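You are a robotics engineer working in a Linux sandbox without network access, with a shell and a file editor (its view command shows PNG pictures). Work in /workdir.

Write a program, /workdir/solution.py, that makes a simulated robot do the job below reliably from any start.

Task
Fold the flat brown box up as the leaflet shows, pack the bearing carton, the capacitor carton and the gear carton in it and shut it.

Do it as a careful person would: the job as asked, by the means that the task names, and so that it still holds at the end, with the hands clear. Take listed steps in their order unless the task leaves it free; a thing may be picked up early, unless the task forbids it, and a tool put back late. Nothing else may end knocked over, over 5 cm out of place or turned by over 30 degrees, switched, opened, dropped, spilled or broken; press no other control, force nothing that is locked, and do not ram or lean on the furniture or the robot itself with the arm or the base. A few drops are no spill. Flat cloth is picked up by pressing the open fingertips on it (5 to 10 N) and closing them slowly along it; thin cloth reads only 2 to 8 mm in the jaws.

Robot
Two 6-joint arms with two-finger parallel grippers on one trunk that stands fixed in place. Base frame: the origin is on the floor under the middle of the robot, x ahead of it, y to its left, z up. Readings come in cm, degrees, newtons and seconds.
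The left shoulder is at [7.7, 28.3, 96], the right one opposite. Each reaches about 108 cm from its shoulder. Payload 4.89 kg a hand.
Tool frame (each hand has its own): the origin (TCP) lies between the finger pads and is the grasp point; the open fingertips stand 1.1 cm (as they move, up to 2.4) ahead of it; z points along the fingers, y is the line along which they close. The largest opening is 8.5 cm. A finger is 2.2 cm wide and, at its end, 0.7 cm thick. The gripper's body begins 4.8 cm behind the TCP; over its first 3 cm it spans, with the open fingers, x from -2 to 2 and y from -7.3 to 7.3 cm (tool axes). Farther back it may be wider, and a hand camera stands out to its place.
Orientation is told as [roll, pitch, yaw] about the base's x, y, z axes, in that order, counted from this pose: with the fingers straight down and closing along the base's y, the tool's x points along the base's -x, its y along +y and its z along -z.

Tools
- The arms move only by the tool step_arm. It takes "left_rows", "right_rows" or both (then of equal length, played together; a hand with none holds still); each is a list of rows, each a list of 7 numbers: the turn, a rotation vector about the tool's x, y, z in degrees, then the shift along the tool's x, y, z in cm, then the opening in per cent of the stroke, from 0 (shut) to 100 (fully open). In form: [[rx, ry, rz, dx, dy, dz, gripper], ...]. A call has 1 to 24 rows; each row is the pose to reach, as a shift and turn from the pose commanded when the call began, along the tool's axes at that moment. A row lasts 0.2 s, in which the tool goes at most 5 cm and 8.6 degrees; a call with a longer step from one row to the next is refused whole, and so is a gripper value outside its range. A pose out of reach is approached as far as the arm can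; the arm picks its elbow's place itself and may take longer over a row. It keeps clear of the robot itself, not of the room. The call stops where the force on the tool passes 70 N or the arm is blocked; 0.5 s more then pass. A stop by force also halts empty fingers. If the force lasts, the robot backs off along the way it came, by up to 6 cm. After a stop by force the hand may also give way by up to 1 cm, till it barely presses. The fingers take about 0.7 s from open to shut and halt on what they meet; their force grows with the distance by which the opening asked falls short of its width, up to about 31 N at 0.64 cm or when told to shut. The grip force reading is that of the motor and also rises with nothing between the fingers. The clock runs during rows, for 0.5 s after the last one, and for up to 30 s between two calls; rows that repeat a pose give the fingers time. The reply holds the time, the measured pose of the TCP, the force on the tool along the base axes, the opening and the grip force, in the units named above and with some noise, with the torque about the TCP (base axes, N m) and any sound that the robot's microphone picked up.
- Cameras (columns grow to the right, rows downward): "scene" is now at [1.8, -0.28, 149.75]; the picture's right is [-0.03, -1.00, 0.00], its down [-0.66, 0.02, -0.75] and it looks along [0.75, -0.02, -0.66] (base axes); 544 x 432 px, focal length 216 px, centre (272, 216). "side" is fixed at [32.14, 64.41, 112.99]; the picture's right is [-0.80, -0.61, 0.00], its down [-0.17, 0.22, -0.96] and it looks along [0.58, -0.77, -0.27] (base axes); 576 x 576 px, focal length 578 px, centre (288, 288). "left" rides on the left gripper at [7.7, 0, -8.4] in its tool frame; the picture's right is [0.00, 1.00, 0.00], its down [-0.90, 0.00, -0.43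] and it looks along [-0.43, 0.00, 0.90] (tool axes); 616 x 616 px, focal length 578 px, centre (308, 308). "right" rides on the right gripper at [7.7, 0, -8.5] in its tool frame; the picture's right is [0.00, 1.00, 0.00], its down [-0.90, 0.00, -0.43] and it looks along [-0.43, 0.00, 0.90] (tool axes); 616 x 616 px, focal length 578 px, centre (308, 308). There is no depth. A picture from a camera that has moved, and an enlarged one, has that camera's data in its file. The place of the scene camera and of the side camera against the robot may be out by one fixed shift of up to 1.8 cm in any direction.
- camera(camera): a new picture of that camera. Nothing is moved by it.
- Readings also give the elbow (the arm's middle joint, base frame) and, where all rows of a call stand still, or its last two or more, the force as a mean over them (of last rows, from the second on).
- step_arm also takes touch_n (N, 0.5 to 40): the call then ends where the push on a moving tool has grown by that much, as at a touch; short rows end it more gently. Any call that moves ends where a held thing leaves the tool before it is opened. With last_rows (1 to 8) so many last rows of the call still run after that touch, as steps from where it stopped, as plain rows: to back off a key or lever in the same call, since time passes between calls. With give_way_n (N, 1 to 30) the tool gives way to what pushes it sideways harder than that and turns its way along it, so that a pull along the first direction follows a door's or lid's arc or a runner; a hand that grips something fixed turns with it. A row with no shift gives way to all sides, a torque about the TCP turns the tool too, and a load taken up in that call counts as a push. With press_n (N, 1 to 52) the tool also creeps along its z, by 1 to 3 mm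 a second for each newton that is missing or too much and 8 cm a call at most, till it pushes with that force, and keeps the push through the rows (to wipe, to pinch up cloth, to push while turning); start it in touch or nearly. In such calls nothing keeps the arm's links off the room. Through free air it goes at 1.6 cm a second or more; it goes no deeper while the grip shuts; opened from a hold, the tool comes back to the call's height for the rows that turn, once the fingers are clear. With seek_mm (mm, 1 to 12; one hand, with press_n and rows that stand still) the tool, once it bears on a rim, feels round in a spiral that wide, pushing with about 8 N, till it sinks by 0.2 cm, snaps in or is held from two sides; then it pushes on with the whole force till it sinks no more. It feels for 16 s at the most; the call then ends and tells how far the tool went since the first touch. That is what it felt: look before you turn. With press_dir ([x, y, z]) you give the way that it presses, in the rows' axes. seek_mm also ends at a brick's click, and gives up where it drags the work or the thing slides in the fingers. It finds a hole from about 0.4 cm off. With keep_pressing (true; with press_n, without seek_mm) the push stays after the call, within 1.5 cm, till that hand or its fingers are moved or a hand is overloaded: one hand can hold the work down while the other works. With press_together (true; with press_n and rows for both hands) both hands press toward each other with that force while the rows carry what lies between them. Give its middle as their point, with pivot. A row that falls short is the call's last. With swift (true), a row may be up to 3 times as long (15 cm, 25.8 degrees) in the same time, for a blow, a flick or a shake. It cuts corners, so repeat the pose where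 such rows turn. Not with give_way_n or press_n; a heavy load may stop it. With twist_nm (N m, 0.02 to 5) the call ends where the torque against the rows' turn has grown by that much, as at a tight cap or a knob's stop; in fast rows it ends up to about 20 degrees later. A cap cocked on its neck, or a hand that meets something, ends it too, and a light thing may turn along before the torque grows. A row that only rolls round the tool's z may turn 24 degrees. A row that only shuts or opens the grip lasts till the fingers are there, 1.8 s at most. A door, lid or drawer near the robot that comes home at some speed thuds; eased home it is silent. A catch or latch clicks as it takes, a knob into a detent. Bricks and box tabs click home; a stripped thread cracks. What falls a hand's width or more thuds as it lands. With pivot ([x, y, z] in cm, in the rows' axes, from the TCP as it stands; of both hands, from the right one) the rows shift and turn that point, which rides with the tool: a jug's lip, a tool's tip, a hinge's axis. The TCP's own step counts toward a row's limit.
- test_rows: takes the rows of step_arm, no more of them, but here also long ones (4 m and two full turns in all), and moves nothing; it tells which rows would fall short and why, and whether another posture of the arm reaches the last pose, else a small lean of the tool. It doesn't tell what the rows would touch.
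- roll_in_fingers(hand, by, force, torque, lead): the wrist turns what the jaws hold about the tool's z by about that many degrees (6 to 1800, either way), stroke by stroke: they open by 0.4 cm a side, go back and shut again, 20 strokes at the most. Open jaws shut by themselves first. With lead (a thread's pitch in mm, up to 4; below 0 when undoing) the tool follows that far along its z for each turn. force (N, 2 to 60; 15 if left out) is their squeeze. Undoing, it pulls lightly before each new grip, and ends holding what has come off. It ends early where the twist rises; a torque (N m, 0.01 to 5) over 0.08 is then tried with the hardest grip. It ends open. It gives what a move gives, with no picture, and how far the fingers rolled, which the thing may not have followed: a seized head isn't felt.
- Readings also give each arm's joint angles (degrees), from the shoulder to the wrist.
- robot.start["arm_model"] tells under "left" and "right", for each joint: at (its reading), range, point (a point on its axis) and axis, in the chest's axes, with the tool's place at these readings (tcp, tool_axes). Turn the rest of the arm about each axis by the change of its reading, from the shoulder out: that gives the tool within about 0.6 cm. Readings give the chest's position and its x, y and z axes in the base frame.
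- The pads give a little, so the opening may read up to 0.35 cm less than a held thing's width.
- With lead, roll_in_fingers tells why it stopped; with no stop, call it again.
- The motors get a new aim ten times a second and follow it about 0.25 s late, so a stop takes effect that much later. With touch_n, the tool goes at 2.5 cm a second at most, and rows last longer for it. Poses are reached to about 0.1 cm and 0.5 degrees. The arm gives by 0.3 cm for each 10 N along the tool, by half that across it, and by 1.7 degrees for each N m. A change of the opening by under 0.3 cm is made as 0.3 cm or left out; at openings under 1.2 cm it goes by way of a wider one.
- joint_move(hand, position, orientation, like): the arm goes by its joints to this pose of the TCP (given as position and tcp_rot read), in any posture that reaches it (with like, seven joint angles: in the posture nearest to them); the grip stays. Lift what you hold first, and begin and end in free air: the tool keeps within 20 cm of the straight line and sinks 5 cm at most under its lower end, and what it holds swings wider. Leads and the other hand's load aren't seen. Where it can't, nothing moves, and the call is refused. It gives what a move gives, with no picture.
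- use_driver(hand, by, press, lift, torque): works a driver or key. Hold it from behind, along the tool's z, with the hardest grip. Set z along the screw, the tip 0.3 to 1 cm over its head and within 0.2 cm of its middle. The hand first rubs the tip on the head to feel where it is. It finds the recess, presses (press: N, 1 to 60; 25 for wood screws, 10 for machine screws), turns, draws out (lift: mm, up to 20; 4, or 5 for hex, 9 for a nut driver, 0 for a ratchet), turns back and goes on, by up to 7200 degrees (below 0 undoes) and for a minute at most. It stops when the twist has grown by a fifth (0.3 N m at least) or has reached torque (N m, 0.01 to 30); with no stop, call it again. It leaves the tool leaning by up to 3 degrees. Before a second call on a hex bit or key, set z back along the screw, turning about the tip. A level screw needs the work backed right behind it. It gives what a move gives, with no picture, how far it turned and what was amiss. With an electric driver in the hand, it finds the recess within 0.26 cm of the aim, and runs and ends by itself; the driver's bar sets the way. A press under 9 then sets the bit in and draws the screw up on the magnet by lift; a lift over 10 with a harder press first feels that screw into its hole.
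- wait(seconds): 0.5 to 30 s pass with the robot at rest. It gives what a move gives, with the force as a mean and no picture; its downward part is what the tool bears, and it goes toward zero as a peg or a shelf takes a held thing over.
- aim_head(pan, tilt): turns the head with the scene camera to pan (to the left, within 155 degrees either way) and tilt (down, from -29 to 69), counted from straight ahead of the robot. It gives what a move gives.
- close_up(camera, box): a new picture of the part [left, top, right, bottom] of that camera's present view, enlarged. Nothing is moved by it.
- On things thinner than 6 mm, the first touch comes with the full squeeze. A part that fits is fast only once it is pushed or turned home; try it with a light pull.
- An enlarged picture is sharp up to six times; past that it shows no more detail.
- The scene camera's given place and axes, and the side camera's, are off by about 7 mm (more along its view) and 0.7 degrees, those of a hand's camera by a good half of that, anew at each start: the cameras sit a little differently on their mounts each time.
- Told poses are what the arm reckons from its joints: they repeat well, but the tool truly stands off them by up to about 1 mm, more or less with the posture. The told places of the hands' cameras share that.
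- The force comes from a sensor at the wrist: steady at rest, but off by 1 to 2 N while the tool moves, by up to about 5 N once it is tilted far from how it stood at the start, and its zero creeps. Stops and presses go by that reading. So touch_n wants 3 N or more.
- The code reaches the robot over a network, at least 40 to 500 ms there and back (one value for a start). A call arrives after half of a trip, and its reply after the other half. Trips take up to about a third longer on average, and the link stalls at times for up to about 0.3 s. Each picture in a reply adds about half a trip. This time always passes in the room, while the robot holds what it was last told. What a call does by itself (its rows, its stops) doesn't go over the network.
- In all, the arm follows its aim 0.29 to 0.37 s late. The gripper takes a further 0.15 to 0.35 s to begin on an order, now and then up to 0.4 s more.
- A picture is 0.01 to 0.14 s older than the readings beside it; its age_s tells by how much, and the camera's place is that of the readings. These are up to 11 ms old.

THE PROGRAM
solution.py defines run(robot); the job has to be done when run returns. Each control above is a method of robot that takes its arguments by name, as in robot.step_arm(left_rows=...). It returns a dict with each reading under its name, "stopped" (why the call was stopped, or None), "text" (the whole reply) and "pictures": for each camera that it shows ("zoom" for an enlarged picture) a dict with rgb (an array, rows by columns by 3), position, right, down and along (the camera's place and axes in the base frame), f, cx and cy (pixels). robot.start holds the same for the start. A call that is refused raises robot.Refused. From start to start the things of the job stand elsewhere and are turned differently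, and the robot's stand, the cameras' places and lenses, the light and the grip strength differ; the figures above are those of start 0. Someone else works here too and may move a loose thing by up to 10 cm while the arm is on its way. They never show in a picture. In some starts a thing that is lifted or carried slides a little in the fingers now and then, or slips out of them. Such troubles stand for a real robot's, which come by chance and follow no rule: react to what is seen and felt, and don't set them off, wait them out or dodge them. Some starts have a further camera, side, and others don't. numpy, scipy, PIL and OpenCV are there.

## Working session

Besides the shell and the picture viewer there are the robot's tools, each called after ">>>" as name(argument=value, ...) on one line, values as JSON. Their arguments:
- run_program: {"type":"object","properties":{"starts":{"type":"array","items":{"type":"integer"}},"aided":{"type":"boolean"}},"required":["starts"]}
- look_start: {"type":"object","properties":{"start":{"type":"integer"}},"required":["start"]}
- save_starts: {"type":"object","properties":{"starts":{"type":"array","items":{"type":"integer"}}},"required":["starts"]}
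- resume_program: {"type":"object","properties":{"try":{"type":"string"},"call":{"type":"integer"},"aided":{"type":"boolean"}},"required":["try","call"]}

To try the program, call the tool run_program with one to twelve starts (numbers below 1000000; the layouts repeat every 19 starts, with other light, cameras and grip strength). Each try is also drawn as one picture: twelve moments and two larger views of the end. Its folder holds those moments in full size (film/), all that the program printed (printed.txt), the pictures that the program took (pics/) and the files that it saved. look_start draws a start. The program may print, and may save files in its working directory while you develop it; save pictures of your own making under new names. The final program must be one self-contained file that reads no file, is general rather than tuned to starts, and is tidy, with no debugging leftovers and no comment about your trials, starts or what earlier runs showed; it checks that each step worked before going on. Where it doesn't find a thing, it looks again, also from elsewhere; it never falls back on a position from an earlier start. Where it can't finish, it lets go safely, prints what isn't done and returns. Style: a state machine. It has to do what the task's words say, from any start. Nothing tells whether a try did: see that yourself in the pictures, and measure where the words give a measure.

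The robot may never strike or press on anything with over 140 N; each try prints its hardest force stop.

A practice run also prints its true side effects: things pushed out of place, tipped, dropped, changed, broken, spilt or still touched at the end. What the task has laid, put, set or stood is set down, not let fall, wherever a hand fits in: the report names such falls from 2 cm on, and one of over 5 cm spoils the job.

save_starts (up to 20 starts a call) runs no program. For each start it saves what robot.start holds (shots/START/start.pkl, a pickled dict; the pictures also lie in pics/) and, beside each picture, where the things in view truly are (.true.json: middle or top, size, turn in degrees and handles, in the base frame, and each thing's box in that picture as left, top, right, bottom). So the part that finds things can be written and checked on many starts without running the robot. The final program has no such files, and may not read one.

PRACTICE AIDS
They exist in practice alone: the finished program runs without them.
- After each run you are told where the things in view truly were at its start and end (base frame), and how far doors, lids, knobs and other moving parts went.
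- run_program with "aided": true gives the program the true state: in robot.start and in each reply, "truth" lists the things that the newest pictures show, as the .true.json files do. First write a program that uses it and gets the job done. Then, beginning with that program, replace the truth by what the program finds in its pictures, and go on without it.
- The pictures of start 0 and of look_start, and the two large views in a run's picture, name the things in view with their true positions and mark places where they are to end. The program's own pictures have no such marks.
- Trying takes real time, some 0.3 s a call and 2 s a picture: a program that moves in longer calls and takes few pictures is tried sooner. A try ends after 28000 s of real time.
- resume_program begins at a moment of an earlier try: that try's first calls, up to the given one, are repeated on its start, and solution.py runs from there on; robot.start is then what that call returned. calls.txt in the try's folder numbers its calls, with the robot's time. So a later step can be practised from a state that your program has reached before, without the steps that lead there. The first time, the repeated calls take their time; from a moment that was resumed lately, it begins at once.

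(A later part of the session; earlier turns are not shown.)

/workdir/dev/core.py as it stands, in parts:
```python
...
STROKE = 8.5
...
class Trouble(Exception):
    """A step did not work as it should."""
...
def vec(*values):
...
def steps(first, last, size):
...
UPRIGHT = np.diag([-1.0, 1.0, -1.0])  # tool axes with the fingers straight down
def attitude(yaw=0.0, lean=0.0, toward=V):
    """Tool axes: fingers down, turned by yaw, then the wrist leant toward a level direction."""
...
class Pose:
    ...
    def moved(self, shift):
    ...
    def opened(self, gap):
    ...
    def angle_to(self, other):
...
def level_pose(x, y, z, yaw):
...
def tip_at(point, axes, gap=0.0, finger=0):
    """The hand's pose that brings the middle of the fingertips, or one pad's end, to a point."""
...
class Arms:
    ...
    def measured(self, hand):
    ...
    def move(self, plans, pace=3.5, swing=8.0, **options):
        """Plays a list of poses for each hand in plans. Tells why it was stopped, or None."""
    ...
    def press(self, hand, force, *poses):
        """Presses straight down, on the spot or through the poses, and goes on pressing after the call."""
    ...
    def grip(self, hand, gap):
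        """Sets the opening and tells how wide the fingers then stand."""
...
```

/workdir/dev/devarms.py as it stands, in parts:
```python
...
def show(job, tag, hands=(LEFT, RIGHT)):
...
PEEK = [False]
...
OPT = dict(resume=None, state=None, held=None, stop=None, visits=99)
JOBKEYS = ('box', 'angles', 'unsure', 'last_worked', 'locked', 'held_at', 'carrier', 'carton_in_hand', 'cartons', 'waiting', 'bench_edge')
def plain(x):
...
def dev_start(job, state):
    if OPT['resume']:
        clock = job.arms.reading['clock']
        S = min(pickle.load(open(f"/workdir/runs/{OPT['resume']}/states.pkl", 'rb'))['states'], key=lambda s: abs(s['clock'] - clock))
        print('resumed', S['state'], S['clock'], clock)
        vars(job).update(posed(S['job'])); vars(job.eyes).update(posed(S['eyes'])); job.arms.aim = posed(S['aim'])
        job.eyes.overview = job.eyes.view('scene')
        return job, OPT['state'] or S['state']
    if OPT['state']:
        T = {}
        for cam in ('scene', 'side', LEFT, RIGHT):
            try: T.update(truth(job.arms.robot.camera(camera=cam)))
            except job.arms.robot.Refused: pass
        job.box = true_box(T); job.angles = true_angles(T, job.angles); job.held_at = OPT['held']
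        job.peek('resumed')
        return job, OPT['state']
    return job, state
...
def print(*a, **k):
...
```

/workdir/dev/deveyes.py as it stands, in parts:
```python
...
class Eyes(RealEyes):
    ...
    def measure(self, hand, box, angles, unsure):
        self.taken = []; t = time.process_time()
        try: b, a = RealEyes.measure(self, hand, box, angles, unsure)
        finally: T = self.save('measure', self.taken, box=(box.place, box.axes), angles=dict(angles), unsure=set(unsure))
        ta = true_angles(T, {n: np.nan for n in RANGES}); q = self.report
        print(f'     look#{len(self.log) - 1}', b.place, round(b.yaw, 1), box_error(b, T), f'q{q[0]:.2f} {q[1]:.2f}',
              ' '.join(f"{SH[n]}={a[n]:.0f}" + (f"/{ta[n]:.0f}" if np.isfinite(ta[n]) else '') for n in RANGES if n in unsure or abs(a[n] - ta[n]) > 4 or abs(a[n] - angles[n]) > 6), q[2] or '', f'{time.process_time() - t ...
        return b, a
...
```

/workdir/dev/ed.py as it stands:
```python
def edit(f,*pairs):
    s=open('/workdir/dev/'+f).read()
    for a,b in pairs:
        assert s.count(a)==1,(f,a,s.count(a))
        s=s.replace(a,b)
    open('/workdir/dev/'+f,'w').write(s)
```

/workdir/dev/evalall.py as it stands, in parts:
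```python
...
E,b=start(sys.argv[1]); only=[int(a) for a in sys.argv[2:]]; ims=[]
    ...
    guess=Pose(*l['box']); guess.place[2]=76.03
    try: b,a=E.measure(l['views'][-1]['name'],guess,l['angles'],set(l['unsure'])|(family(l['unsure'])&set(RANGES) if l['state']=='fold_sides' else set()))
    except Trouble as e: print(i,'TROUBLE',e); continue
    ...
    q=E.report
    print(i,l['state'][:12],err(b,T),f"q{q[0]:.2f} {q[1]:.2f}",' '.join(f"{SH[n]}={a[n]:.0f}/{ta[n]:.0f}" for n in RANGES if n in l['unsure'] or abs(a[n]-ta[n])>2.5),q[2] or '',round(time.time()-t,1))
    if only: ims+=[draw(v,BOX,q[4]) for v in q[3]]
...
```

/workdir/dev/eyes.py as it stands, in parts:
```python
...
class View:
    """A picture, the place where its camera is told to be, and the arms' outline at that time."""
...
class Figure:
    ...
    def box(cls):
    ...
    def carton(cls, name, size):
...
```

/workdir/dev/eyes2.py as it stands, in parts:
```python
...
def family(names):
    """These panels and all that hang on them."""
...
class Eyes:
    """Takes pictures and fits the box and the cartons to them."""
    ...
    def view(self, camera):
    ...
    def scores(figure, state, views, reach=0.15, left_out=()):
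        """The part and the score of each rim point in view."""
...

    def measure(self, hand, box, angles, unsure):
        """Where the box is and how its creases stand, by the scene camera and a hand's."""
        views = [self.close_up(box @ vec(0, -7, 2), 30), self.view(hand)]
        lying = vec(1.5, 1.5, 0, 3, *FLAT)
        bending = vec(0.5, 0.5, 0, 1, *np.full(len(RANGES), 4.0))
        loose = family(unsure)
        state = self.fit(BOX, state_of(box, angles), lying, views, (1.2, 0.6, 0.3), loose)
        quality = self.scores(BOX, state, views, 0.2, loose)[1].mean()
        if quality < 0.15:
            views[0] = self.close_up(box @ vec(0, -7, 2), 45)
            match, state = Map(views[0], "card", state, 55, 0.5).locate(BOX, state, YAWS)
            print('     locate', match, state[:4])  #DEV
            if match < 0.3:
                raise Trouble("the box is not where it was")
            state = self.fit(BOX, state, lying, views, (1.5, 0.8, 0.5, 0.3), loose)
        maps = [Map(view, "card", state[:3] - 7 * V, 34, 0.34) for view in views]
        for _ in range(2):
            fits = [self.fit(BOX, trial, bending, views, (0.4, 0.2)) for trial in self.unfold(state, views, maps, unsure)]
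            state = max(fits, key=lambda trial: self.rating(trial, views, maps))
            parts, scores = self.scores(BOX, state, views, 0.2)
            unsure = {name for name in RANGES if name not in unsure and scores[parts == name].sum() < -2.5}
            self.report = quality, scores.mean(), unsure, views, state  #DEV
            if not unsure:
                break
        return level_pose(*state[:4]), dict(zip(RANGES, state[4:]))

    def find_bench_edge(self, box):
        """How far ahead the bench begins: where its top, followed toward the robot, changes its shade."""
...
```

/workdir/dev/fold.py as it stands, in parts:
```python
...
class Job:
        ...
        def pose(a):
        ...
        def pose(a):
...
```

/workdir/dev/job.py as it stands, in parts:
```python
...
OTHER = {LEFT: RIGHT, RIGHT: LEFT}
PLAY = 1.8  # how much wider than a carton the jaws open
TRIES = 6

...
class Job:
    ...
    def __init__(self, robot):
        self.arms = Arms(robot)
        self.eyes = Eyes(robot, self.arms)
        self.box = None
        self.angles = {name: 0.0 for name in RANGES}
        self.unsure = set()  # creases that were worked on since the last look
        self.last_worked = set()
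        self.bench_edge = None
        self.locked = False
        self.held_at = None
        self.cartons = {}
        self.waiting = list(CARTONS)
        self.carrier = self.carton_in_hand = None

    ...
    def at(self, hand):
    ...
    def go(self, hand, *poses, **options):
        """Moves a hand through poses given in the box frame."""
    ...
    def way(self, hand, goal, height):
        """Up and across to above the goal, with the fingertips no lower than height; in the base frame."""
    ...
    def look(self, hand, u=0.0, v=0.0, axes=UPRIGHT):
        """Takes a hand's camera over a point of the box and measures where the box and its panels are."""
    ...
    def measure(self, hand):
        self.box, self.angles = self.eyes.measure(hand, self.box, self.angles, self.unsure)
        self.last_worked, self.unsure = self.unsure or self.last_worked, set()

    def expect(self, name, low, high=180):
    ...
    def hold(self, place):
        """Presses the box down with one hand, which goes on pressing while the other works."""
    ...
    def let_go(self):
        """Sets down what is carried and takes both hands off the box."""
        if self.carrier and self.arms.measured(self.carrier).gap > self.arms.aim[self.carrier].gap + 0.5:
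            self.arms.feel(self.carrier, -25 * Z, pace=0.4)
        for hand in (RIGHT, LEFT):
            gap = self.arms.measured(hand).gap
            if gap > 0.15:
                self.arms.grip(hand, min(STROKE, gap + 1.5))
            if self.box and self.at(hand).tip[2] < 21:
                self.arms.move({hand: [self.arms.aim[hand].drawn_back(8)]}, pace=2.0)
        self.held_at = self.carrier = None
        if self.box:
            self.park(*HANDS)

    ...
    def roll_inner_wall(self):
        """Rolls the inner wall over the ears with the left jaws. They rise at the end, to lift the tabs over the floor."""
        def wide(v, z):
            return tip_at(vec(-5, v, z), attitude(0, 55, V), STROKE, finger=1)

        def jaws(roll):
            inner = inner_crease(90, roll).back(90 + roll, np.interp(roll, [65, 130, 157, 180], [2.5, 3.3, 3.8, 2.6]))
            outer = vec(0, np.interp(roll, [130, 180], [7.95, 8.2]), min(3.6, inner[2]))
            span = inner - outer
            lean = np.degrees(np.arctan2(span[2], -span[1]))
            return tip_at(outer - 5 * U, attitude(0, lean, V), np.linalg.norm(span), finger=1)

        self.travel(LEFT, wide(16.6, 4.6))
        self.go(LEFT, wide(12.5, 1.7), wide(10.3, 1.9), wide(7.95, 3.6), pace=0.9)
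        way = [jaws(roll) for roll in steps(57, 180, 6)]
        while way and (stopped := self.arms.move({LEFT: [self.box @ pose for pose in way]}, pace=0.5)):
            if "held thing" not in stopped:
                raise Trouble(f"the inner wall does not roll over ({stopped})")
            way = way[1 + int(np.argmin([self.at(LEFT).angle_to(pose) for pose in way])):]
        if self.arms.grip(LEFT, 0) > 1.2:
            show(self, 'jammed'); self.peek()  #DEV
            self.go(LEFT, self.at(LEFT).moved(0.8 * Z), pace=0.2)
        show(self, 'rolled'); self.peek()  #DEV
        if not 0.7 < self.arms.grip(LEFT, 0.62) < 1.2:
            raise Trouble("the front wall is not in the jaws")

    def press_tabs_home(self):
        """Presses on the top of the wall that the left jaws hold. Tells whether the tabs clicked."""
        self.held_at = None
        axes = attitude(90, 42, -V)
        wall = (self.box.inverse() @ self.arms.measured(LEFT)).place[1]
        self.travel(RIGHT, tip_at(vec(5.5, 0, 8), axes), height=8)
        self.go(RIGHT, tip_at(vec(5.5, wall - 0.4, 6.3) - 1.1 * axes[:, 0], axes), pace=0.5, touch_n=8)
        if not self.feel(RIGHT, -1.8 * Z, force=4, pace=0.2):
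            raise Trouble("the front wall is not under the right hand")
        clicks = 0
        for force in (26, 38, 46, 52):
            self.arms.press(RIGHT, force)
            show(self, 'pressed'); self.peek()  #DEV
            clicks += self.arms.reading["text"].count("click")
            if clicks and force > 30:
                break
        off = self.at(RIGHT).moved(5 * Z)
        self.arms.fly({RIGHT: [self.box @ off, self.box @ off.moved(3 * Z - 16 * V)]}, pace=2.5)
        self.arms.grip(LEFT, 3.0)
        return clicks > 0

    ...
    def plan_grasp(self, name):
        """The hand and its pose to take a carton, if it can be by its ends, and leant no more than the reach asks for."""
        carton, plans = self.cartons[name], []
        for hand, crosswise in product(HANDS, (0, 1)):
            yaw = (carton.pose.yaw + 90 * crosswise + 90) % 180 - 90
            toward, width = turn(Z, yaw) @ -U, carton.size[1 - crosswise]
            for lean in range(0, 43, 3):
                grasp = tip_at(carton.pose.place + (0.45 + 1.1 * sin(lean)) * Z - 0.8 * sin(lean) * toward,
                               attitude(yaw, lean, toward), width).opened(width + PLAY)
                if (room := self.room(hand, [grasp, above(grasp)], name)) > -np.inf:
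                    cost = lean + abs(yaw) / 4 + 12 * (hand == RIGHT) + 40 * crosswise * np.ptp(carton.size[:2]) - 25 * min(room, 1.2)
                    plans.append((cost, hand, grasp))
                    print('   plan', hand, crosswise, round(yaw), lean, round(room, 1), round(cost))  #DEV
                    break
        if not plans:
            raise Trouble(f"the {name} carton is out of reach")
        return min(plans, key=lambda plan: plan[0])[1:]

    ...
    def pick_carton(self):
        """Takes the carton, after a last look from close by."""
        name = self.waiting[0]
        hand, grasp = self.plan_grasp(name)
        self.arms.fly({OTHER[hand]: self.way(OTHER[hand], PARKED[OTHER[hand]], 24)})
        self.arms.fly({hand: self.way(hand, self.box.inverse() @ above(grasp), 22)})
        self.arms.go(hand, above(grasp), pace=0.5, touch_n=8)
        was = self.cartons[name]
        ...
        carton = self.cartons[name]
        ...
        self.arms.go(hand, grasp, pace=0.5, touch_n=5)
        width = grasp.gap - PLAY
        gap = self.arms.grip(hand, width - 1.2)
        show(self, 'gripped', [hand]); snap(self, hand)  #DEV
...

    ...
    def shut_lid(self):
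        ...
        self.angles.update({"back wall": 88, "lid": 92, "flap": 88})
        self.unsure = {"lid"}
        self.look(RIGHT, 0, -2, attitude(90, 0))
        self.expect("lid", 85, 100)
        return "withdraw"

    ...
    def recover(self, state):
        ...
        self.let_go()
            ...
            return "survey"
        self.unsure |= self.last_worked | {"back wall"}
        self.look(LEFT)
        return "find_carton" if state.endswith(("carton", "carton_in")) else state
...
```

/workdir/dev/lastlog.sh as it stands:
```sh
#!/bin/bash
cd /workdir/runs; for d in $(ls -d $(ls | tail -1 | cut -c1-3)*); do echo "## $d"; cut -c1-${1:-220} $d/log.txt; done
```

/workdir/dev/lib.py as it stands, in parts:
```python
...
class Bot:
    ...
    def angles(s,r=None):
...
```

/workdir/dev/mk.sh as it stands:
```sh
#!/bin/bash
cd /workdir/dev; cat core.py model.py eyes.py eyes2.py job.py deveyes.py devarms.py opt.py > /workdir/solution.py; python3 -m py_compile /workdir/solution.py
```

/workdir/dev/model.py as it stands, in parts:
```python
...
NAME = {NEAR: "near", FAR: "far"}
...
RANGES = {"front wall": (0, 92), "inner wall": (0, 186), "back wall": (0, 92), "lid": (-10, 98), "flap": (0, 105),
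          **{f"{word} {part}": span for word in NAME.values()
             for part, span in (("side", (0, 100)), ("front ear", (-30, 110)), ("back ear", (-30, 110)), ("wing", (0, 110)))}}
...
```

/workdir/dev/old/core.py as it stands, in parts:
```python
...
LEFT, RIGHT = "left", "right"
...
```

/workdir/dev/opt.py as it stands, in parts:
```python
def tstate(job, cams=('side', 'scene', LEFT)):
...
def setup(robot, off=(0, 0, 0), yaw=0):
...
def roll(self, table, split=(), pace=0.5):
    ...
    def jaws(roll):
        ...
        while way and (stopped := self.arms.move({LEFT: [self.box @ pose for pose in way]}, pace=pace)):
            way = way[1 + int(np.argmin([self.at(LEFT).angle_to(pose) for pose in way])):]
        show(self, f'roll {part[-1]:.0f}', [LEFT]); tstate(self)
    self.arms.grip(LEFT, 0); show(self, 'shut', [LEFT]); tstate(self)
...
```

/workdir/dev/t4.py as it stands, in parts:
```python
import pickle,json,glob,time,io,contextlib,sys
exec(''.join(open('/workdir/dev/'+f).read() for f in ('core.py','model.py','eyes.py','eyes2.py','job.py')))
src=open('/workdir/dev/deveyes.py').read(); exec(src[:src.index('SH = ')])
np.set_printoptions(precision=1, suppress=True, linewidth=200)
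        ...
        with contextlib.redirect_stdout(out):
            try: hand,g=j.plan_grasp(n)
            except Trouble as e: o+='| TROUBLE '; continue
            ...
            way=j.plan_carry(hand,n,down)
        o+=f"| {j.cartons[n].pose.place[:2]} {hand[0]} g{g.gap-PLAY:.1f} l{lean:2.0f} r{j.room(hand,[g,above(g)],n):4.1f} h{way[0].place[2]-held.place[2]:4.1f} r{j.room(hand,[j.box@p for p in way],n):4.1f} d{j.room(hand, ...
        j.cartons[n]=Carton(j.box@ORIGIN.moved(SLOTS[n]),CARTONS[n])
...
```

```bash
cd /workdir/dev && python3 - <<'EOF'
from ed import edit
edit('eyes2.py',
('''    def measure(self, hand, box, angles, unsure):
        """Where the box is and how its creases stand, by the scene camera and a hand's."""
''', '''    def measure(self, hand, box, angles, unsure, worked):
        """Where the box is and how its creases stand, by the scene camera and a hand's. Unworked creases stay flat."""
'''),
('''        bending = vec(0.5, 0.5, 0, 1, *np.full(len(RANGES), 4.0))
''', '''        bending = vec(0.5, 0.5, 0, 1, *[4 * (name in worked) for name in RANGES])
'''),
('''            unsure = {name for name in RANGES if name not in unsure and scores[parts == name].sum() < -2.5}
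''', '''            unsure = {name for name in worked - unsure if scores[parts == name].sum() < -2.5}
'''),
('''            if not unsure:
                break
''', '''            if not unsure:
                break
        if scores.mean() < 0.12:
            raise Trouble("the box does not look as it should")
'''))
edit('deveyes.py', ('def measure(self, hand, box, angles, unsure):', 'def measure(self, hand, box, angles, unsure, worked):'),
 ('RealEyes.measure(self, hand, box, angles, unsure)', 'RealEyes.measure(self, hand, box, angles, unsure, worked)'),
 ('unsure=set(unsure))', 'unsure=set(unsure), worked=set(worked))'))
edit('devarms.py', ("'last_worked', ", "'last_worked', 'worked', "),
 ("        job.eyes.overview = job.eyes.view('scene')\n", "        job.eyes.overview = job.eyes.view('scene')\n        job.worked = job.worked or {n for n, a in job.angles.items() if abs(a) > 5}\n"))
edit('job.py',
('''        self.last_worked = set()
''', '''        self.last_worked, self.worked = set(), set()
'''),
('''        self.box, self.angles = self.eyes.measure(hand, self.box, self.angles, self.unsure)
''', '''        self.worked |= self.unsure
        self.box, self.angles = self.eyes.measure(hand, self.box, self.angles, self.unsure, self.worked)
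'''),
('''        """Sets down what is carried and takes both hands off the box."""
''', '''        """Sets down what is carried and takes both hands off the box, the holding one last."""
'''),
('''        for hand in (RIGHT, LEFT):
            gap = self.arms.measured(hand).gap
            if gap > 0.15:
                self.arms.grip(hand, min(STROKE, gap + 1.5))
''', '''        for hand in (LEFT, RIGHT) if self.held_at == "floor" else (RIGHT, LEFT):
            gap = self.arms.measured(hand).gap
            if gap > 0.15:  # a front wall that is not locked springs open, and would wedge in narrow jaws
                self.arms.grip(hand, min(STROKE, gap + 1.5) if self.locked else STROKE)
'''),
('''        """Rolls the inner wall over the ears with the left jaws. They rise at the end, to lift the tabs over the floor."""
''', '''        """Rolls the inner wall over the ears with the left jaws.

        The inner finger slides toward the crease as it pushes, which keeps the tabs clear of the floor.
        """
'''),
('np.interp(roll, [65, 130, 157, 180], [2.5, 3.3, 3.8, 2.6])', 'np.interp(roll, [57, 90, 180], [2.5, 3.8, 2.5])'),
('''        way = [jaws(roll) for roll in steps(57, 180, 6)]
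        while way and (stopped := self.arms.move({LEFT: [self.box @ pose for pose in way]}, pace=0.5)):
''', '''        way = [self.box @ jaws(roll) for roll in steps(57, 180, 6)]
        while way and (stopped := self.arms.move({LEFT: way}, pace=0.5)):
'''),
('''            way = way[1 + int(np.argmin([self.at(LEFT).angle_to(pose) for pose in way])):]
''', '''            way = way[1 + np.argmin([np.linalg.norm(pose.tip - self.arms.measured(LEFT).tip) for pose in way]):]
'''),
('''            self.go(LEFT, self.at(LEFT).moved(0.8 * Z), pace=0.2)
''', '''            self.go(LEFT, self.at(LEFT).moved(0.8 * Z), pace=0.2)
'''),
('''        self.unsure |= self.last_worked | {"back wall"}
''', '''        self.unsure |= self.last_worked | (self.worked & {"back wall"})
'''),
('''PLAY = 1.8  # how much wider than a carton the jaws open
''', ''''''),
('''        """The hand and its pose to take a carton, if it can be by its ends, and leant no more than the reach asks for."""
''', '''        """The hand, its pose and the width to take a carton by: its ends if it can be, leant as the reach asks for."""
'''),
('''                               attitude(yaw, lean, toward), width).opened(width + PLAY)
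''', '''                               attitude(yaw, lean, toward), width).opened(width + 1.8)
'''),
('''                    cost = lean + abs(yaw) / 4 + 12 * (hand == RIGHT) + 40 * crosswise * np.ptp(carton.size[:2]) - 25 * min(room, 1.2)
                    plans.append((cost, hand, grasp))
''', '''                    awkward = lean + abs(yaw) / 4 + 12 * (hand == RIGHT) + 40 * crosswise * np.ptp(carton.size[:2])
                    cost = awkward - 25 * min(room, 1.2)
                    plans.append((cost, hand, grasp if room > 0 else grasp.opened(width + 0.9), width))
'''),
('''        hand, grasp = self.plan_grasp(name)
''', '''        hand, grasp, width = self.plan_grasp(name)
'''),
('''        width = grasp.gap - PLAY
''', ''''''),
('''        self.unsure = {"lid"}
        self.look(RIGHT, 0, -2, attitude(90, 0))
        self.expect("lid", 85, 100)
''', '''        self.unsure = {"lid", "near wing", "far wing"}
        self.look(RIGHT, 0, -2, attitude(90, 0))
        self.expect("lid", 89, 100)
        for word in NAME.values():
            self.expect(f"{word} wing", 70)
'''))
edit('t4.py', ('hand,g=j.plan_grasp(n)', 'hand,g,wd=j.plan_grasp(n)'), ('g{g.gap-PLAY:.1f}', 'g{wd:.1f}+{g.gap-wd:.1f}'))
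edit('evalall.py', ("set(l['unsure'])|(family(l['unsure'])&set(RANGES) if l['state']=='fold_sides' else set()))", "set(l['unsure'])|EXTRA(l),W(i))"),
 ("TA={n", "EXTRA=lambda l:{'near wing','far wing'} if l['unsure']=={'lid'} else set()\nW=lambda i:set().union(*[l.get('unsure',set()) for l in E.log[:i+1]])\nTA={n"),
 ("if n in l['unsure'] or", "if n in l['unsure']|EXTRA(l) or"))
EOF
cat x_roll.py > opt.py; cat >> opt.py <<'EOF'
def run(robot):
    job = setup(robot); self = job
    print('aim', job.at(LEFT).place)
    job.arms.aim[LEFT] = job.box @ tip_at(vec(-5, 7.75, 2.35), UPRIGHT, 0.9).opened(0)
    job.arms.aim[LEFT] = job.arms.measured(LEFT).opened(0)
    here = job.at(LEFT); gap = job.arms.grip(LEFT, 0)
    show(self, 'shut', [LEFT]); tstate(self)
    tip = vec(-5, 7.6, 2.4)
    for lean in (8, 16, 24):
        job.arms.move({LEFT: [job.box @ tip_at(tip, attitude(0, lean, V))] * 2}, pace=0.5); show(self, f'lean {lean}', [LEFT]); tstate(self)
    job.arms.move({LEFT: [job.box @ tip_at(tip, attitude(0, 0, V))] * 2}, pace=0.5); show(self, f'back', [LEFT]); tstate(self)
EOF
./mk.sh; cd /workdir/dev; nproc; for s in 1:51 10:41 11:49 2:41 3:46 5:41 6:41 7:41 8:41 9:47; do (python3 evalall.py 033_start${s%:*} ${s#*:} | tail -1 > /tmp/ev_${s%:*}.txt) & done; wait; cat /tmp/ev_*.txt
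```

```text
2
51 shut_lid [-0.01 -0.13  0.03]  0.27 q0.27 0.34 lid=94/94 nfe=92/90 nwg=86/90 fwg=64/91  35.2
41 shut_lid [-0.07 -0.1   0.03]  0.25 q0.24 0.42 lid=93/93 nfe=96/90 nbe=94/89 nwg=110/89 fwg=65/92  36.2
49 shut_lid [-0.03 -0.03  0.03] -0.10 q0.28 0.40 lid=95/95 flap=88/85 nfe=97/90 nwg=110/89 fbe=92/90 fwg=65/89  35.3
41 shut_lid [-0.1  -0.03  0.03]  0.05 q0.29 0.36 lid=95/95 flap=88/85 nfe=95/90 nbe=94/90 nwg=67/90 fwg=92/93  35.4
46 shut_lid [-0.   -0.06  0.03] -0.01 q0.28 0.36 lid=95/95 flap=88/85 nfe=92/90 nwg=85/90 ffe=93/90 fwg=65/89  34.5
41 shut_lid [-0.03 -0.12  0.03]  0.11 q0.26 0.40 lid=94/94 nwg=110/90 fbe=92/90 fwg=64/90  35.6
41 shut_lid [-0.1  -0.16  0.03]  0.29 q0.28 0.37 lid=93/93 nbe=92/90 nwg=89/90 fwg=65/91  33.8
41 shut_lid [ 0.   -0.14  0.03]  0.09 q0.28 0.35 lid=94/95 flap=88/85 nwg=83/90 fwg=65/90  34.1
41 shut_lid [-0.07  0.01  0.03]  0.24 q0.27 0.39 lid=94/94 nfe=97/90 nwg=110/90 fbe=92/90 fwg=64/91  35.6
47 shut_lid [-0.04 -0.19  0.03] -0.32 q0.29 0.41 lid=94/93 nfe=97/90 nwg=110/90 fwg=65/89  35.0
```

>>> resume_program(try="034_start210", call=113, aided=true)

```text
start 210: the program ran to its end; ended at 319 s after 14 calls; force stops 0; side effects: spares box is still touched; spares box front is still touched; spares box inner is still touched; picture: runs/038_start210/film.png
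truly, at the start (base frame, cm): flat brown box middle [73.5, -5.6, 76.1], turned -174.0 degrees; bearing carton middle [95.7, 12.7, 77.2], turned -75.0 degrees; flat brown box inside top [73.6, -5.8, 76.3], turned -174.0 degrees; capacitor carton middle [95.7, -0.4, 77.3], turned -107.0 degrees; gear carton middle [93.1, -9.1, 77.1], turned -71.0 degrees; flat brown box right lid wing middle [65.8, -27.5, 76.1], turned to 0.0 degrees (shut 90.0, open 0.0); flat brown box inner wall middle [71.9, 10.3, 76.1], turned to 0.0 degrees (shut 90.0, open 0.0); flat brown box wall top middle [72.1, 7.6, 76.1], turned to -0.0 degrees (shut 90.0, open 0.0); flat brown box right back ear middle [63.7, -17.2, 76.1], turned to 0.0 degrees (shut 90.0, open 0.0); test block lid middle [92.3, 35.0, 79.0], turned to -0.0 degrees (shut 0.0, open 100.0); flat brown box front wall middle [72.4, 4.9, 76.1], turned to -0.0 degrees (shut 90.0, open 0.0); flat brown box right front ear middle [61.4, 3.9, 76.1], turned to -0.0 degrees (shut 90.0, open 0.0); flat brown box lid middle [75.7, -26.1, 76.1], turned to 0.0 degrees (shut 90.0, open 0.0); quick-connect test block middle [93.0, 35.0, 78.1], turned -90.0 degrees; flat brown box lid flap middle [76.7, -35.7, 76.1], turned to 0.0 degrees (shut 90.0, open 0.0); flat brown box back wall middle [74.7, -16.1, 76.1], turned to -0.0 degrees (shut 90.0, open 0.0)
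truly, at the end (base frame, cm): flat brown box middle [69.3, 16.5, 76.1], turned 180.0 degrees; bearing carton middle [95.7, 12.7, 77.2], turned -75.0 degrees; flat brown box inside top [69.3, 16.3, 76.3], turned 180.0 degrees; capacitor carton middle [95.7, -0.4, 77.3], turned -107.0 degrees; gear carton middle [93.1, -9.1, 77.1], turned -71.0 degrees; flat brown box right front ear middle [63.6, 24.3, 78.6], turned to 89.6 degrees (shut 90.0, open 0.0); flat brown box wall top middle [69.3, 24.4, 81.0], turned to 75.0 degrees (shut 90.0, open 0.0); flat brown box inner wall middle [69.3, 23.6, 78.8], turned to 95.1 degrees (shut 90.0, open 0.0); flat brown box front wall middle [69.3, 24.7, 78.6], turned to 89.1 degrees (shut 90.0, open 0.0); flat brown box back wall middle [69.3, 5.9, 76.2], turned to 0.3 degrees (shut 90.0, open 0.0); flat brown box right side middle [60.6, 16.5, 78.6], turned to 89.1 degrees (shut 90.0, open 0.0); flat brown box left side middle [78.0, 16.5, 78.6], turned to 88.4 degrees (shut 90.0, open 0.0); flat brown box left back ear middle [78.5, 6.0, 78.5], turned to -9.1 degrees (shut 90.0, open 0.0); flat brown box right back ear middle [59.8, 6.1, 78.5], turned to -18.4 degrees (shut 90.0, open 0.0); flat brown box lid middle [69.3, -4.2, 76.2], turned to -0.3 degrees (shut 90.0, open 0.0); flat brown box left lid wing middle [79.4, -4.5, 76.2], turned to 0.0 degrees (shut 90.0, open 0.0)
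truly, parts that move: flat brown box right lid wing turns from 90 (shut) to 0 (open) degrees: 0 at the start, 0 to 0 on the way, -0 at the end; flat brown box inner wall turns from 90 (shut) to 0 (open) degrees: 0 at the start, 0 to 98.8 on the way, 95.1 at the end; flat brown box wall top turns from 90 (shut) to 0 (open) degrees: -0 at the start, -0 to 95.5 on the way, 75 at the end; flat brown box right back ear turns from 90 (shut) to 0 (open) degrees: 0 at the start, -18.4 to 0 on the way, -18.4 at the end; test block lid turns from 0 (shut) to 100 (open) degrees: -0 at the start, -0 to -0 on the way, -0 at the end; flat brown box front wall turns from 90 (shut) to 0 (open) degrees: -0 at the start, -0 to 89.1 on the way, 89.1 at the end; flat brown box right front ear turns from 90 (shut) to 0 (open) degrees: -0 at the start, -0 to 89.6 on the way, 89.6 at the end; flat brown box lid turns from 90 (shut) to 0 (open) degrees: 0 at the start, -0.4 to 0 on the way, -0.3 at the end
```

```bash
/workdir/dev/lastlog.sh
```

```text
## 038_start210
{'front wall': 89, 'inner wall': 160, 'back wall': 0, 'lid': 0, 'flap': 0, 'near side': 90, 'near front ear': 90, 'near back ear': -18, 'near wing': 0, 'far side': 90, 'far front ear': 90, 'far back ear': -9, 'far wing':
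aim [-4.9   7.39  4.74]
shut t=310.4 | l tip[-4.89  7.4   2.42] e[-0.01  0.05  0.  ] F[ 1.9 -8.3  1.3] g1.89
     > {'WT': 94.7, 'IW': 65.1, 'FW': 88.7}
lean 8 t=312.1 | l tip[-4.9   7.62  2.54] e[ 0.08 -0.01  0.13] F[  3.98 -11.61   1.6 ] g1.47
     > {'WT': 78.4, 'IW': 89.7, 'FW': 88.7}
lean 16 t=314.1 | l tip[-4.91  7.64  2.51] e[ 0.08 -0.02  0.12] F[  1.58 -11.2    1.5 ] g1.5
     > {'WT': 74.0, 'IW': 95.0, 'FW': 88.8}
lean 24 t=315.8 | l tip[-4.91  7.59  2.65] e[ 0.08 -0.09  0.27] F[  0.38 -12.8    9.  ] g1.78
     > {'WT': 62.6, 'IW': 98.8, 'FW': 88.2}
back t=318.2 | l tip[-4.91  7.76  2.71] e[0.08 0.17 0.3 ] F[ 2.39 -3.6   5.3 ] g1.36
     > {'WT': 75.1, 'IW': 95.0, 'FW': 89.1}
```

```bash
cd /workdir/dev && cat > t7.py <<'EOF'
exec(open('/workdir/dev/evalrun.py').read().split("if __name__")[0])
class E(Eyes):
    def __init__(s, files): Eyes.__init__(s, None, None); s.files = files
    def load(s, f, cam):
        c = json.load(open(f + '.json')); c['rgb'] = cv2.imread(f + '.png')[..., ::-1]
        return View(cam, c, np.array([[0, 0, -100., 1]]), np.zeros(3))
    def close_up(s, p, h): return s.load(s.files[0], 'scene')
    def view(s, cam): return s.load(s.files[1], cam)
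P = '/workdir/runs/034_start210/pics/'
e = E([P + '456_zoom', P + '457_right'])
a = {n: 90. for n in RANGES}; a.update({'inner wall': 180, 'back wall': 88, 'lid': 92, 'flap': 88})
b, a = e.measure('right', level_pose(76.6, 8.5, 76, -21), a, {'lid', 'near wing', 'far wing'}, set(RANGES))
print(b.place, {k: round(v) for k, v in a.items()}, e.report[:3])
EOF
python3 t7.py
python3 - <<'EOF'
from ed import edit
edit('job.py', ('self.expect(f"{word} wing", 70)', 'self.expect(f"{word} wing", 45)'))
EOF
cat x_roll.py > opt.py; cat >> opt.py <<'EOF'
def run(robot):
    job = setup(robot); self = job
    job.arms.aim[LEFT] = job.arms.measured(LEFT).opened(0)
    job.go(LEFT, *[tip_at(vec(-5, 7.75, z), attitude(0, lean, V)) for z, lean in ((2.4, 20), (2.4, 20), (3.0, 0))], pace=0.5, swing=4)
    job.arms.grip(LEFT, 0)
    show(self, f'back', [LEFT]); tstate(self)
    job.arms.grip(LEFT, 0.62)
    job.eyes.overview = job.eyes.view('scene')
    print(job.press_tabs_home()); tstate(self)
EOF
./mk.sh
```

```text
     locate 0.8591808 [ 75.76   9.52  76.   -21.  ]
[75.32  9.39 76.  ] {'front wall': 88, 'inner wall': 180, 'back wall': 87, 'lid': 87, 'flap': 88, 'near side': 93, 'near front ear': 90, 'near back ear': 90, 'near wing': 80, 'far side': 90, 'far front ear': 90, 'far back ear': 90, 'far wing': -4} (np.float64(0.11575574502086808), np.float64(0.21571401387111844), set())
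```

>>> resume_program(try="034_start210", call=113, aided=true)

```text
start 210: the program ran to its end; ended at 339 s after 18 calls; force stops 0; side effects: none; picture: runs/039_start210/film.png
truly, at the start (base frame, cm): flat brown box middle [73.5, -5.6, 76.1], turned -174.0 degrees; bearing carton middle [95.7, 12.7, 77.2], turned -75.0 degrees; flat brown box inside top [73.6, -5.8, 76.3], turned -174.0 degrees; capacitor carton middle [95.7, -0.4, 77.3], turned -107.0 degrees; gear carton middle [93.1, -9.1, 77.1], turned -71.0 degrees; flat brown box right lid wing middle [65.8, -27.5, 76.1], turned to 0.0 degrees (shut 90.0, open 0.0); flat brown box inner wall middle [71.9, 10.3, 76.1], turned to 0.0 degrees (shut 90.0, open 0.0); flat brown box wall top middle [72.1, 7.6, 76.1], turned to -0.0 degrees (shut 90.0, open 0.0); flat brown box right back ear middle [63.7, -17.2, 76.1], turned to 0.0 degrees (shut 90.0, open 0.0); test block lid middle [92.3, 35.0, 79.0], turned to -0.0 degrees (shut 0.0, open 100.0); flat brown box front wall middle [72.4, 4.9, 76.1], turned to -0.0 degrees (shut 90.0, open 0.0); flat brown box right front ear middle [61.4, 3.9, 76.1], turned to -0.0 degrees (shut 90.0, open 0.0); flat brown box lid middle [75.7, -26.1, 76.1], turned to 0.0 degrees (shut 90.0, open 0.0); quick-connect test block middle [93.0, 35.0, 78.1], turned -90.0 degrees; flat brown box lid flap middle [76.7, -35.7, 76.1], turned to 0.0 degrees (shut 90.0, open 0.0); flat brown box back wall middle [74.7, -16.1, 76.1], turned to -0.0 degrees (shut 90.0, open 0.0)
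truly, at the end (base frame, cm): flat brown box middle [69.3, 16.5, 76.1], turned -180.0 degrees; bearing carton middle [95.7, 12.7, 77.2], turned -75.0 degrees; flat brown box inside top [69.3, 16.4, 76.3], turned -180.0 degrees; capacitor carton middle [95.7, -0.4, 77.3], turned -107.0 degrees; gear carton middle [93.1, -9.1, 77.1], turned -71.0 degrees; flat brown box right front ear middle [63.5, 24.3, 78.5], turned to 89.6 degrees (shut 90.0, open 0.0); flat brown box wall top middle [69.3, 24.4, 81.0], turned to 89.6 degrees (shut 90.0, open 0.0); flat brown box inner wall middle [69.3, 24.0, 78.6], turned to 89.5 degrees (shut 90.0, open 0.0); flat brown box front wall middle [69.2, 24.7, 78.6], turned to 89.4 degrees (shut 90.0, open 0.0); flat brown box right side middle [60.7, 16.5, 78.6], turned to 90.1 degrees (shut 90.0, open 0.0); flat brown box left back ear middle [78.5, 6.1, 78.5], turned to -9.1 degrees (shut 90.0, open 0.0); flat brown box left front ear middle [75.0, 24.4, 78.6], turned to 89.6 degrees (shut 90.0, open 0.0); flat brown box back wall middle [69.4, 6.0, 76.2], turned to 0.0 degrees (shut 90.0, open 0.0); flat brown box left side middle [78.0, 16.6, 78.6], turned to 89.3 degrees (shut 90.0, open 0.0); flat brown box left lid wing middle [79.5, -4.3, 76.2], turned to 0.0 degrees (shut 90.0, open 0.0); flat brown box lid middle [69.5, -4.1, 76.2], turned to -0.0 degrees (shut 90.0, open 0.0)
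truly, parts that move: flat brown box right lid wing turns from 90 (shut) to 0 (open) degrees: 0 at the start, 0 to 0 on the way, -0 at the end; flat brown box inner wall turns from 90 (shut) to 0 (open) degrees: 0 at the start, 0 to 109.4 on the way, 89.5 at the end; flat brown box wall top turns from 90 (shut) to 0 (open) degrees: -0 at the start, -0 to 95.5 on the way, 89.6 at the end; flat brown box right back ear turns from 90 (shut) to 0 (open) degrees: 0 at the start, -18.4 to 0 on the way, -18.3 at the end; test block lid turns from 0 (shut) to 100 (open) degrees: -0 at the start, -0 to -0 on the way, -0 at the end; flat brown box front wall turns from 90 (shut) to 0 (open) degrees: -0 at the start, -0 to 90 on the way, 89.4 at the end; flat brown box right front ear turns from 90 (shut) to 0 (open) degrees: -0 at the start, -0 to 89.6 on the way, 89.6 at the end; flat brown box lid turns from 90 (shut) to 0 (open) degrees: 0 at the start, -0.4 to 0 on the way, -0 at the end
```

```bash
/workdir/dev/lastlog.sh
```

```text
## 039_start210
{'front wall': 89, 'inner wall': 160, 'back wall': 0, 'lid': 0, 'flap': 0, 'near side': 90, 'near front ear': 90, 'near back ear': -18, 'near wing': 0, 'far side': 90, 'far front ear': 90, 'far back ear': -9, 'far wing':
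back t=314.2 | l tip[-4.97  7.98  2.73] e[ 0.03  0.2  -0.27] F[ 2.51 -2.76 -6.14] g0.91
     > {'WT': 70.7, 'IW': 109.4, 'FW': 90.0}
   NOTE 331.5 ['heard: click, click']
pressed t=331.5 | l tip[-4.98  7.99  2.72] e[ 0.01  0.23 -0.28] F[ 2.01  1.45 -1.  ] g1.01 | r tip[5.59 8.21 5.5 ] e[ 0.08 -0.19 -0.3 ] F[-1.87 -3.52 19.47] g0.0
pressed t=333.9 | l tip[-4.96  8.    2.71] e[ 0.02  0.24 -0.29] F[ 3.48  2.54 -2.17] g1.01 | r tip[5.68 8.09 5.22] e[ 0.16 -0.33 -0.59] F[-3.94 -8.26 34.97] g0.0
True
     > {'WT': 89.6, 'IW': 89.5, 'FW': 89.4}
```

```bash
cd /workdir/dev && python3 - <<'EOF'
from ed import edit
edit('job.py', ('''        if self.arms.grip(LEFT, 0) > 1.2:
            show(self, 'jammed'); self.peek()  #DEV
            self.go(LEFT, self.at(LEFT).moved(0.8 * Z), pace=0.2)
''', '''        if self.arms.grip(LEFT, 0) > 1.2:  # the tabs are caught on the floor: rocking the jaws draws them up
            show(self, 'jammed'); self.peek()  #DEV
            rocked, level = (tip_at(vec(-5, 7.7, z), attitude(0, lean, V)) for z, lean in ((2.4, 20), (3.0, 0)))
            self.go(LEFT, rocked, rocked, level, pace=0.5, swing=4.0)
'''))
EOF
cd /workdir/runs; for d in 033_*; do echo $d; sed -n '/== lock_front/,/== fold_back/p' $d/log.txt | grep -v "look#\|^==" | sed 's/box\[[^]]*\] yaw [-0-9.]* tilt 0 //; s/unseen.*//; s/nFE.*FW/FW/; s/l tip.*g\([0-9.]*\) | r/g\1 r/; s/t=[0-9.]* //; s/e\[[^]]*\]//; s/NOTE [0-9.]*//' | tr -s ' ' | tr '\n' ' ' | cut -c1-900; echo; done
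```

```text
033_start1
rolled | g0.95 r tip[ 0.17 -2.94 0.41] F[ 1.87 -5.53 25.31] g0.0  > nS=88 fS=88 FW=90 WT=69 IW=111  pressed | g0.95 r tip[5.65 7.94 5.54] F[-1.04 -5.59 19.56] g0.0  > box[-0.09 -0.12 0.24] yaw 0.0 tilt 1 nS=88 fS=88 FW=90 WT=72 IW=108 BW=-1   ['heard: click, click'] pressed | g1.01 r tip[5.76 7.81 5.18] F[-2.02 -9.89 34.77] g0.0  > box[ 0.01 -0.02 0.34] yaw 0.0 tilt 2 nS=89 fS=89 FW=90 WT=81 IW=99 BW=-2   > nS=89 fS=89 fFE=90 nBE=-13 fBE=-10 FW=90 WT=79 IW=100  

033_start10
 ['stopped in row 7 (left hand): the held thing left the tool; the commanded pose is now the measured one'] rolled | g0.95 r tip[-0.02 -2.79 0.38] F[ 0.14 -1.05 25.11] g0.0  > nS=88 fS=88 FW=91 WT=57 IW=122  pressed | g0.92 r tip[5.58 8.05 5.48] F[-1.87 -7.16 19.62] g0.0  > box[0.15 0.14 0.14] yaw 1.0 tilt 1 nS=88 fS=88 FW=90 WT=61 IW=119 BW=-1  pressed | g0.95 r tip[5.69 7.93 5.22] F[ -3.48 -11.78 35.07] g0.0  > box[0.15 0.14 0.24] yaw 2.0 tilt 1 nS=88 fS=88 FW=90 WT=63 IW=117 BW=-1   ['heard: click, click'] pressed | g1.15 r tip[5.78 7.87 4.71] F[ -3.53 -15.2 42.26] g0.0  > box[0.35 0.24 0.54] yaw 2.0 tilt 3 nS=89 fS=89 FW=90 WT=92 IW=89 BW=-2   > nS=90 fS=90 fFE=90 nBE=-13 fBE=-10 FW=89 WT=91 IW=88  

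033_start11
rolled | g0.93 r tip[ 0.05 -2.82 0.38] F[ 0.94 -2.14 26.02] g0.0  > nS=88 fS=88 FW=91 WT=57 IW=122  pressed | g0.95 r tip[5.73 8.01 5.41] F[-0.75 -6.64 17.85] g0.0  > box[-0.01 0.1 0.27] yaw 1.0 tilt 1 nS=88 fS=88 FW=90 WT=67 IW=113 BW=-1   ['heard: click, click'] pressed | g1.05 r tip[5.77 7.9 5.02] F[ -1.45 -11.77 34.37] g0.0  > box[0.09 0.1 0.37] yaw 2.0 tilt 2 nS=89 fS=89 FW=90 WT=86 IW=95 BW=-2   > nS=89 fS=89 fFE=90 nBE=-13 fBE=-10 FW=89 WT=85 IW=94  

033_start2
rolled | g0.96 r tip[ 0.26 -2.88 0.44] F[ 0.66 -4.15 25.61] g0.0  > nS=88 fS=88 FW=90 WT=61 IW=118  pressed | g0.96 r tip[5.64 7.9 5.58] F[-3.26 -3.83 19.11] g0.0  > box[-0.01 -0.07 0.3 ] yaw 1.0 tilt 2 nS=88 fS=88 FW=90 WT=68 IW=112 BW=-1   ['heard: click, click'] pressed | g1.08 r tip[5.81 7.7 5.03] F[ -4.25 -10.04 33.84] g0.0  > box[ 0.19 -0.07 0.4 ] yaw 1.0 tilt 3 nS=89 fS=89 FW=90 WT=83 IW=97 BW=-2   > nS=89 fS=89 fFE=90 nBE=-13 fBE=-10 FW=89 WT=82 IW=97  

033_start3
rolled | g0.92 r tip[ 0.21 -2.87 0.4 ] F[ 1.44 -3.72 24.61] g0.0  > nS=88 fS=88 FW=90 WT=60 IW=119  pressed | g0.97 r tip[5.63 7.86 5.51] F[-2.09 -5.32 18.94] g0.0  > box[ 0.11 -0.08 0.32] yaw 1.0 tilt 2 nS=88 fS=88 FW=90 WT=65 IW=115 BW=-1   ['heard: click, click'] pressed | g1.05 r tip[5.7 7.76 5.12] F[ -2.79 -10.7 33.88] g0.0  > box[ 0.21 -0.08 0.42] yaw 1.0 tilt 2 nS=89 fS=89 FW=90 WT=82 IW=98 BW=-2   > nS=89 fS=89 fFE=90 nBE=-18 fBE=-9 FW=90 WT=81 IW=98  

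033_start5
rolled | g0.96 r tip[ 0.09 -2.85 0.48] F[ 0.23 -3.67 26.26] g0.0  > nS=88 fS=88 FW=90 WT=61 IW=118  pressed | g0.96 r tip[5.62 8.1 5.53] F[-1.06 -6.03 20.02] g0.0  > box[-0.12 0.08 0.27] yaw 1.0 tilt 1 nS=88 fS=88 FW=90 WT=66 IW=114 BW=-1   ['heard: click, click'] pressed | g0.99 r tip[5.7 7.93 5.19] F[ -3.17 -10.41 34.67] g0.0  > box[-0.02 0.08 0.27] yaw 1.0 tilt 1 nS=89 fS=89 FW=90 WT=82 IW=98 BW=-2   > nS=89 fS=89 fFE=90 nBE=-13 fBE=-10 FW=90 WT=81 IW=98  

033_start6
rolled | g0.97 r tip[-0.05 -3.01 0.39] F[ 0.45 -4.15 25.44] g0.0  > nS=88 fS=88 FW=90 WT=69 IW=111  pressed | g0.97 r tip[5.61 7.93 5.33] F[-3.42 -4.12 18.95] g0.0  > box[0.06 0.05 0.24] yaw 0.0 tilt 1 nS=89 fS=89 FW=90 WT=80 IW=100 BW=-1   ['heard: click, click'] pressed | g1.01 r tip[5.68 7.88 5.14] F[-5.41 -8.44 35.18] g0.0  > box[0.16 0.05 0.34] yaw 1.0 tilt 2 nS=89 fS=89 FW=90 WT=82 IW=98 BW=-1   > nS=89 fS=89 fFE=90 nBE=-15 fBE=-10 FW=90 WT=81 IW=98  

033_start7
rolled | g0.95 r tip[-0.03 -2.86 0.37] F[ 0.11 -3.56 27.2 ] g0.0  > nS=88 fS=88 FW=90 WT=59 IW=120  pressed | g0.91 r tip[5.69 7.92 5.39] F[-1.92 -5.45 20.05] g0.0  > box[-0.28 0. 0.18] yaw -1.0 tilt 1 nS=88 fS=88 FW=90 WT=61 IW=118 BW=-1  pressed | g0.95 r tip[5.85 7.74 5.04] F[ -3.29 -10.72 34.79] g0.0  > box[-0.18 0.01 0.28] yaw 0.0 tilt 2 nS=88 fS=88 FW=90 WT=62 IW=117 BW=-1  pressed | g0.99 r tip[5.92 7.7 4.8 ] F[ -3.86 -14.07 43.1 ] g0.0  > box[-0.08 0.11 0.38] yaw 0.0 tilt 2 nS=88 fS=88 FW=90 WT=65 IW=115 BW=-1   ['heard: click, click'] pressed | g1.1 r tip[6.03 7.58 4.14] F[ -2.67 -16.63 48.64] g0.0  > box[0.02 0.11 0.58] yaw 1.0 tilt 4 nS=89 fS=89 FW=90 WT=90 IW=91 BW=-2   > nS=89 fS=89 fFE=90 nBE=-18 fBE=-10 FW=89 WT=89 IW=90  

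033_start8
rolled | g0.91 r tip[ 0.05 -2.81 0.42] F[-2.36 -1.62 25.55] g0.0  > nS=88 fS=88 FW=91 WT=57 IW=122  pressed | g1.01 r tip[5.59 8.08 5.57] F[-5.06 -5.94 19.56] g0.0  > box[0.15 0.03 0.26] yaw 0.0 tilt 1 nS=88 fS=88 FW=90 WT=70 IW=110 BW=-2   ['heard: click, click'] pressed | g1.05 r tip[5.62 8.05 5.33] F[ -8.28 -10.08 34.95] g0.0  > box[0.25 0.03 0.36] yaw 1.0 tilt 2 nS=89 fS=89 FW=90 WT=84 IW=96 BW=-2   > nS=89 fS=89 fFE=90 nBE=-14 fBE=-11 FW=89 WT=84 IW=95  

033_start9
rolled | g0.95 r tip[-0.03 -2.9 0.33] F[-0.77 -4.95 25.5 ] g0.0  > nS=88 fS=88 FW=90 WT=69 IW=111  pressed | g0.95 r tip[5.63 7.94 5.41] F[-2.92 -6.48 20.04] g0.0  > box[-0.15 -0.02 0.22] yaw 1.0 tilt 1 nS=88 fS=88 FW=90 WT=71 IW=109 BW=-1   ['heard: click, click'] pressed | g1.0 r tip[5.71 7.81 5.07] F[ -4.33 -11.19 34.86] g0.0  > box[-0.05 -0.02 0.32] yaw 1.0 tilt 2 nS=89 fS=89 FW=90 WT=82 IW=99 BW=-2   > nS=89 fS=89 fFE=90 nBE=-13 fBE=-12 FW=90 WT=80 IW=99  
```

```bash
cd /workdir/dev && python3 - <<'EOF'
from ed import edit
edit('job.py', ('''            self.arms.press(RIGHT, force)
            show(self, 'pressed'); self.peek()  #DEV
            clicks += self.arms.reading["text"].count("click")
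            if clicks and force > 30:
                break
''', '''            self.arms.press(RIGHT, force)
            heard += self.arms.reading["text"]
            show(self, 'pressed'); self.peek()  #DEV
            self.go(LEFT, self.at(LEFT).moved(-0.45 * Z), pace=0.1)
            heard += self.arms.reading["text"]
            show(self, 'slid'); self.peek()  #DEV
            if "click" in heard and force > 30:
                break
'''), ('        clicks = 0\n', '        heard = ""\n'), ('return clicks > 0', 'return "click" in heard'),
('"""Presses on the top of the wall that the left jaws hold. Tells whether the tabs clicked."""',
 '"""Presses on the wall\'s top while the left jaws stroke it downward. Tells whether the tabs clicked."""'))
EOF
cat > callat.py <<'EOF'
import sys,re
run,state=sys.argv[1:3]
t=float([l.split()[2] for l in open(f'/workdir/runs/{run}/log.txt') if l.startswith('== '+state)][int(sys.argv[3]) if len(sys.argv)>3 else 0])
print(run,state,t,[l.strip() for l in open(f'/workdir/runs/{run}/calls.txt') if re.match(r'\d+ [\d.]+ s',l) and t-0.3<float(l.split()[1])<t+1.2])
EOF
python3 callat.py 033_start7 lock_front_wall; python3 callat.py 033_start10 lock_front_wall; cat > opt.py <<'EOF'
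PEEK[0]='scene'
OPT.update(resume='033_start7', stop='fold_back_ears')
EOF
./mk.sh
```

```text
033_start7 lock_front_wall 288.9 ['107 288.9 s step_arm', '108 289.1 s close_up', '109 289.4 s camera']
033_start10 lock_front_wall 298.0 ['108 298.0 s step_arm', '109 298.2 s close_up', '110 298.5 s camera']
```

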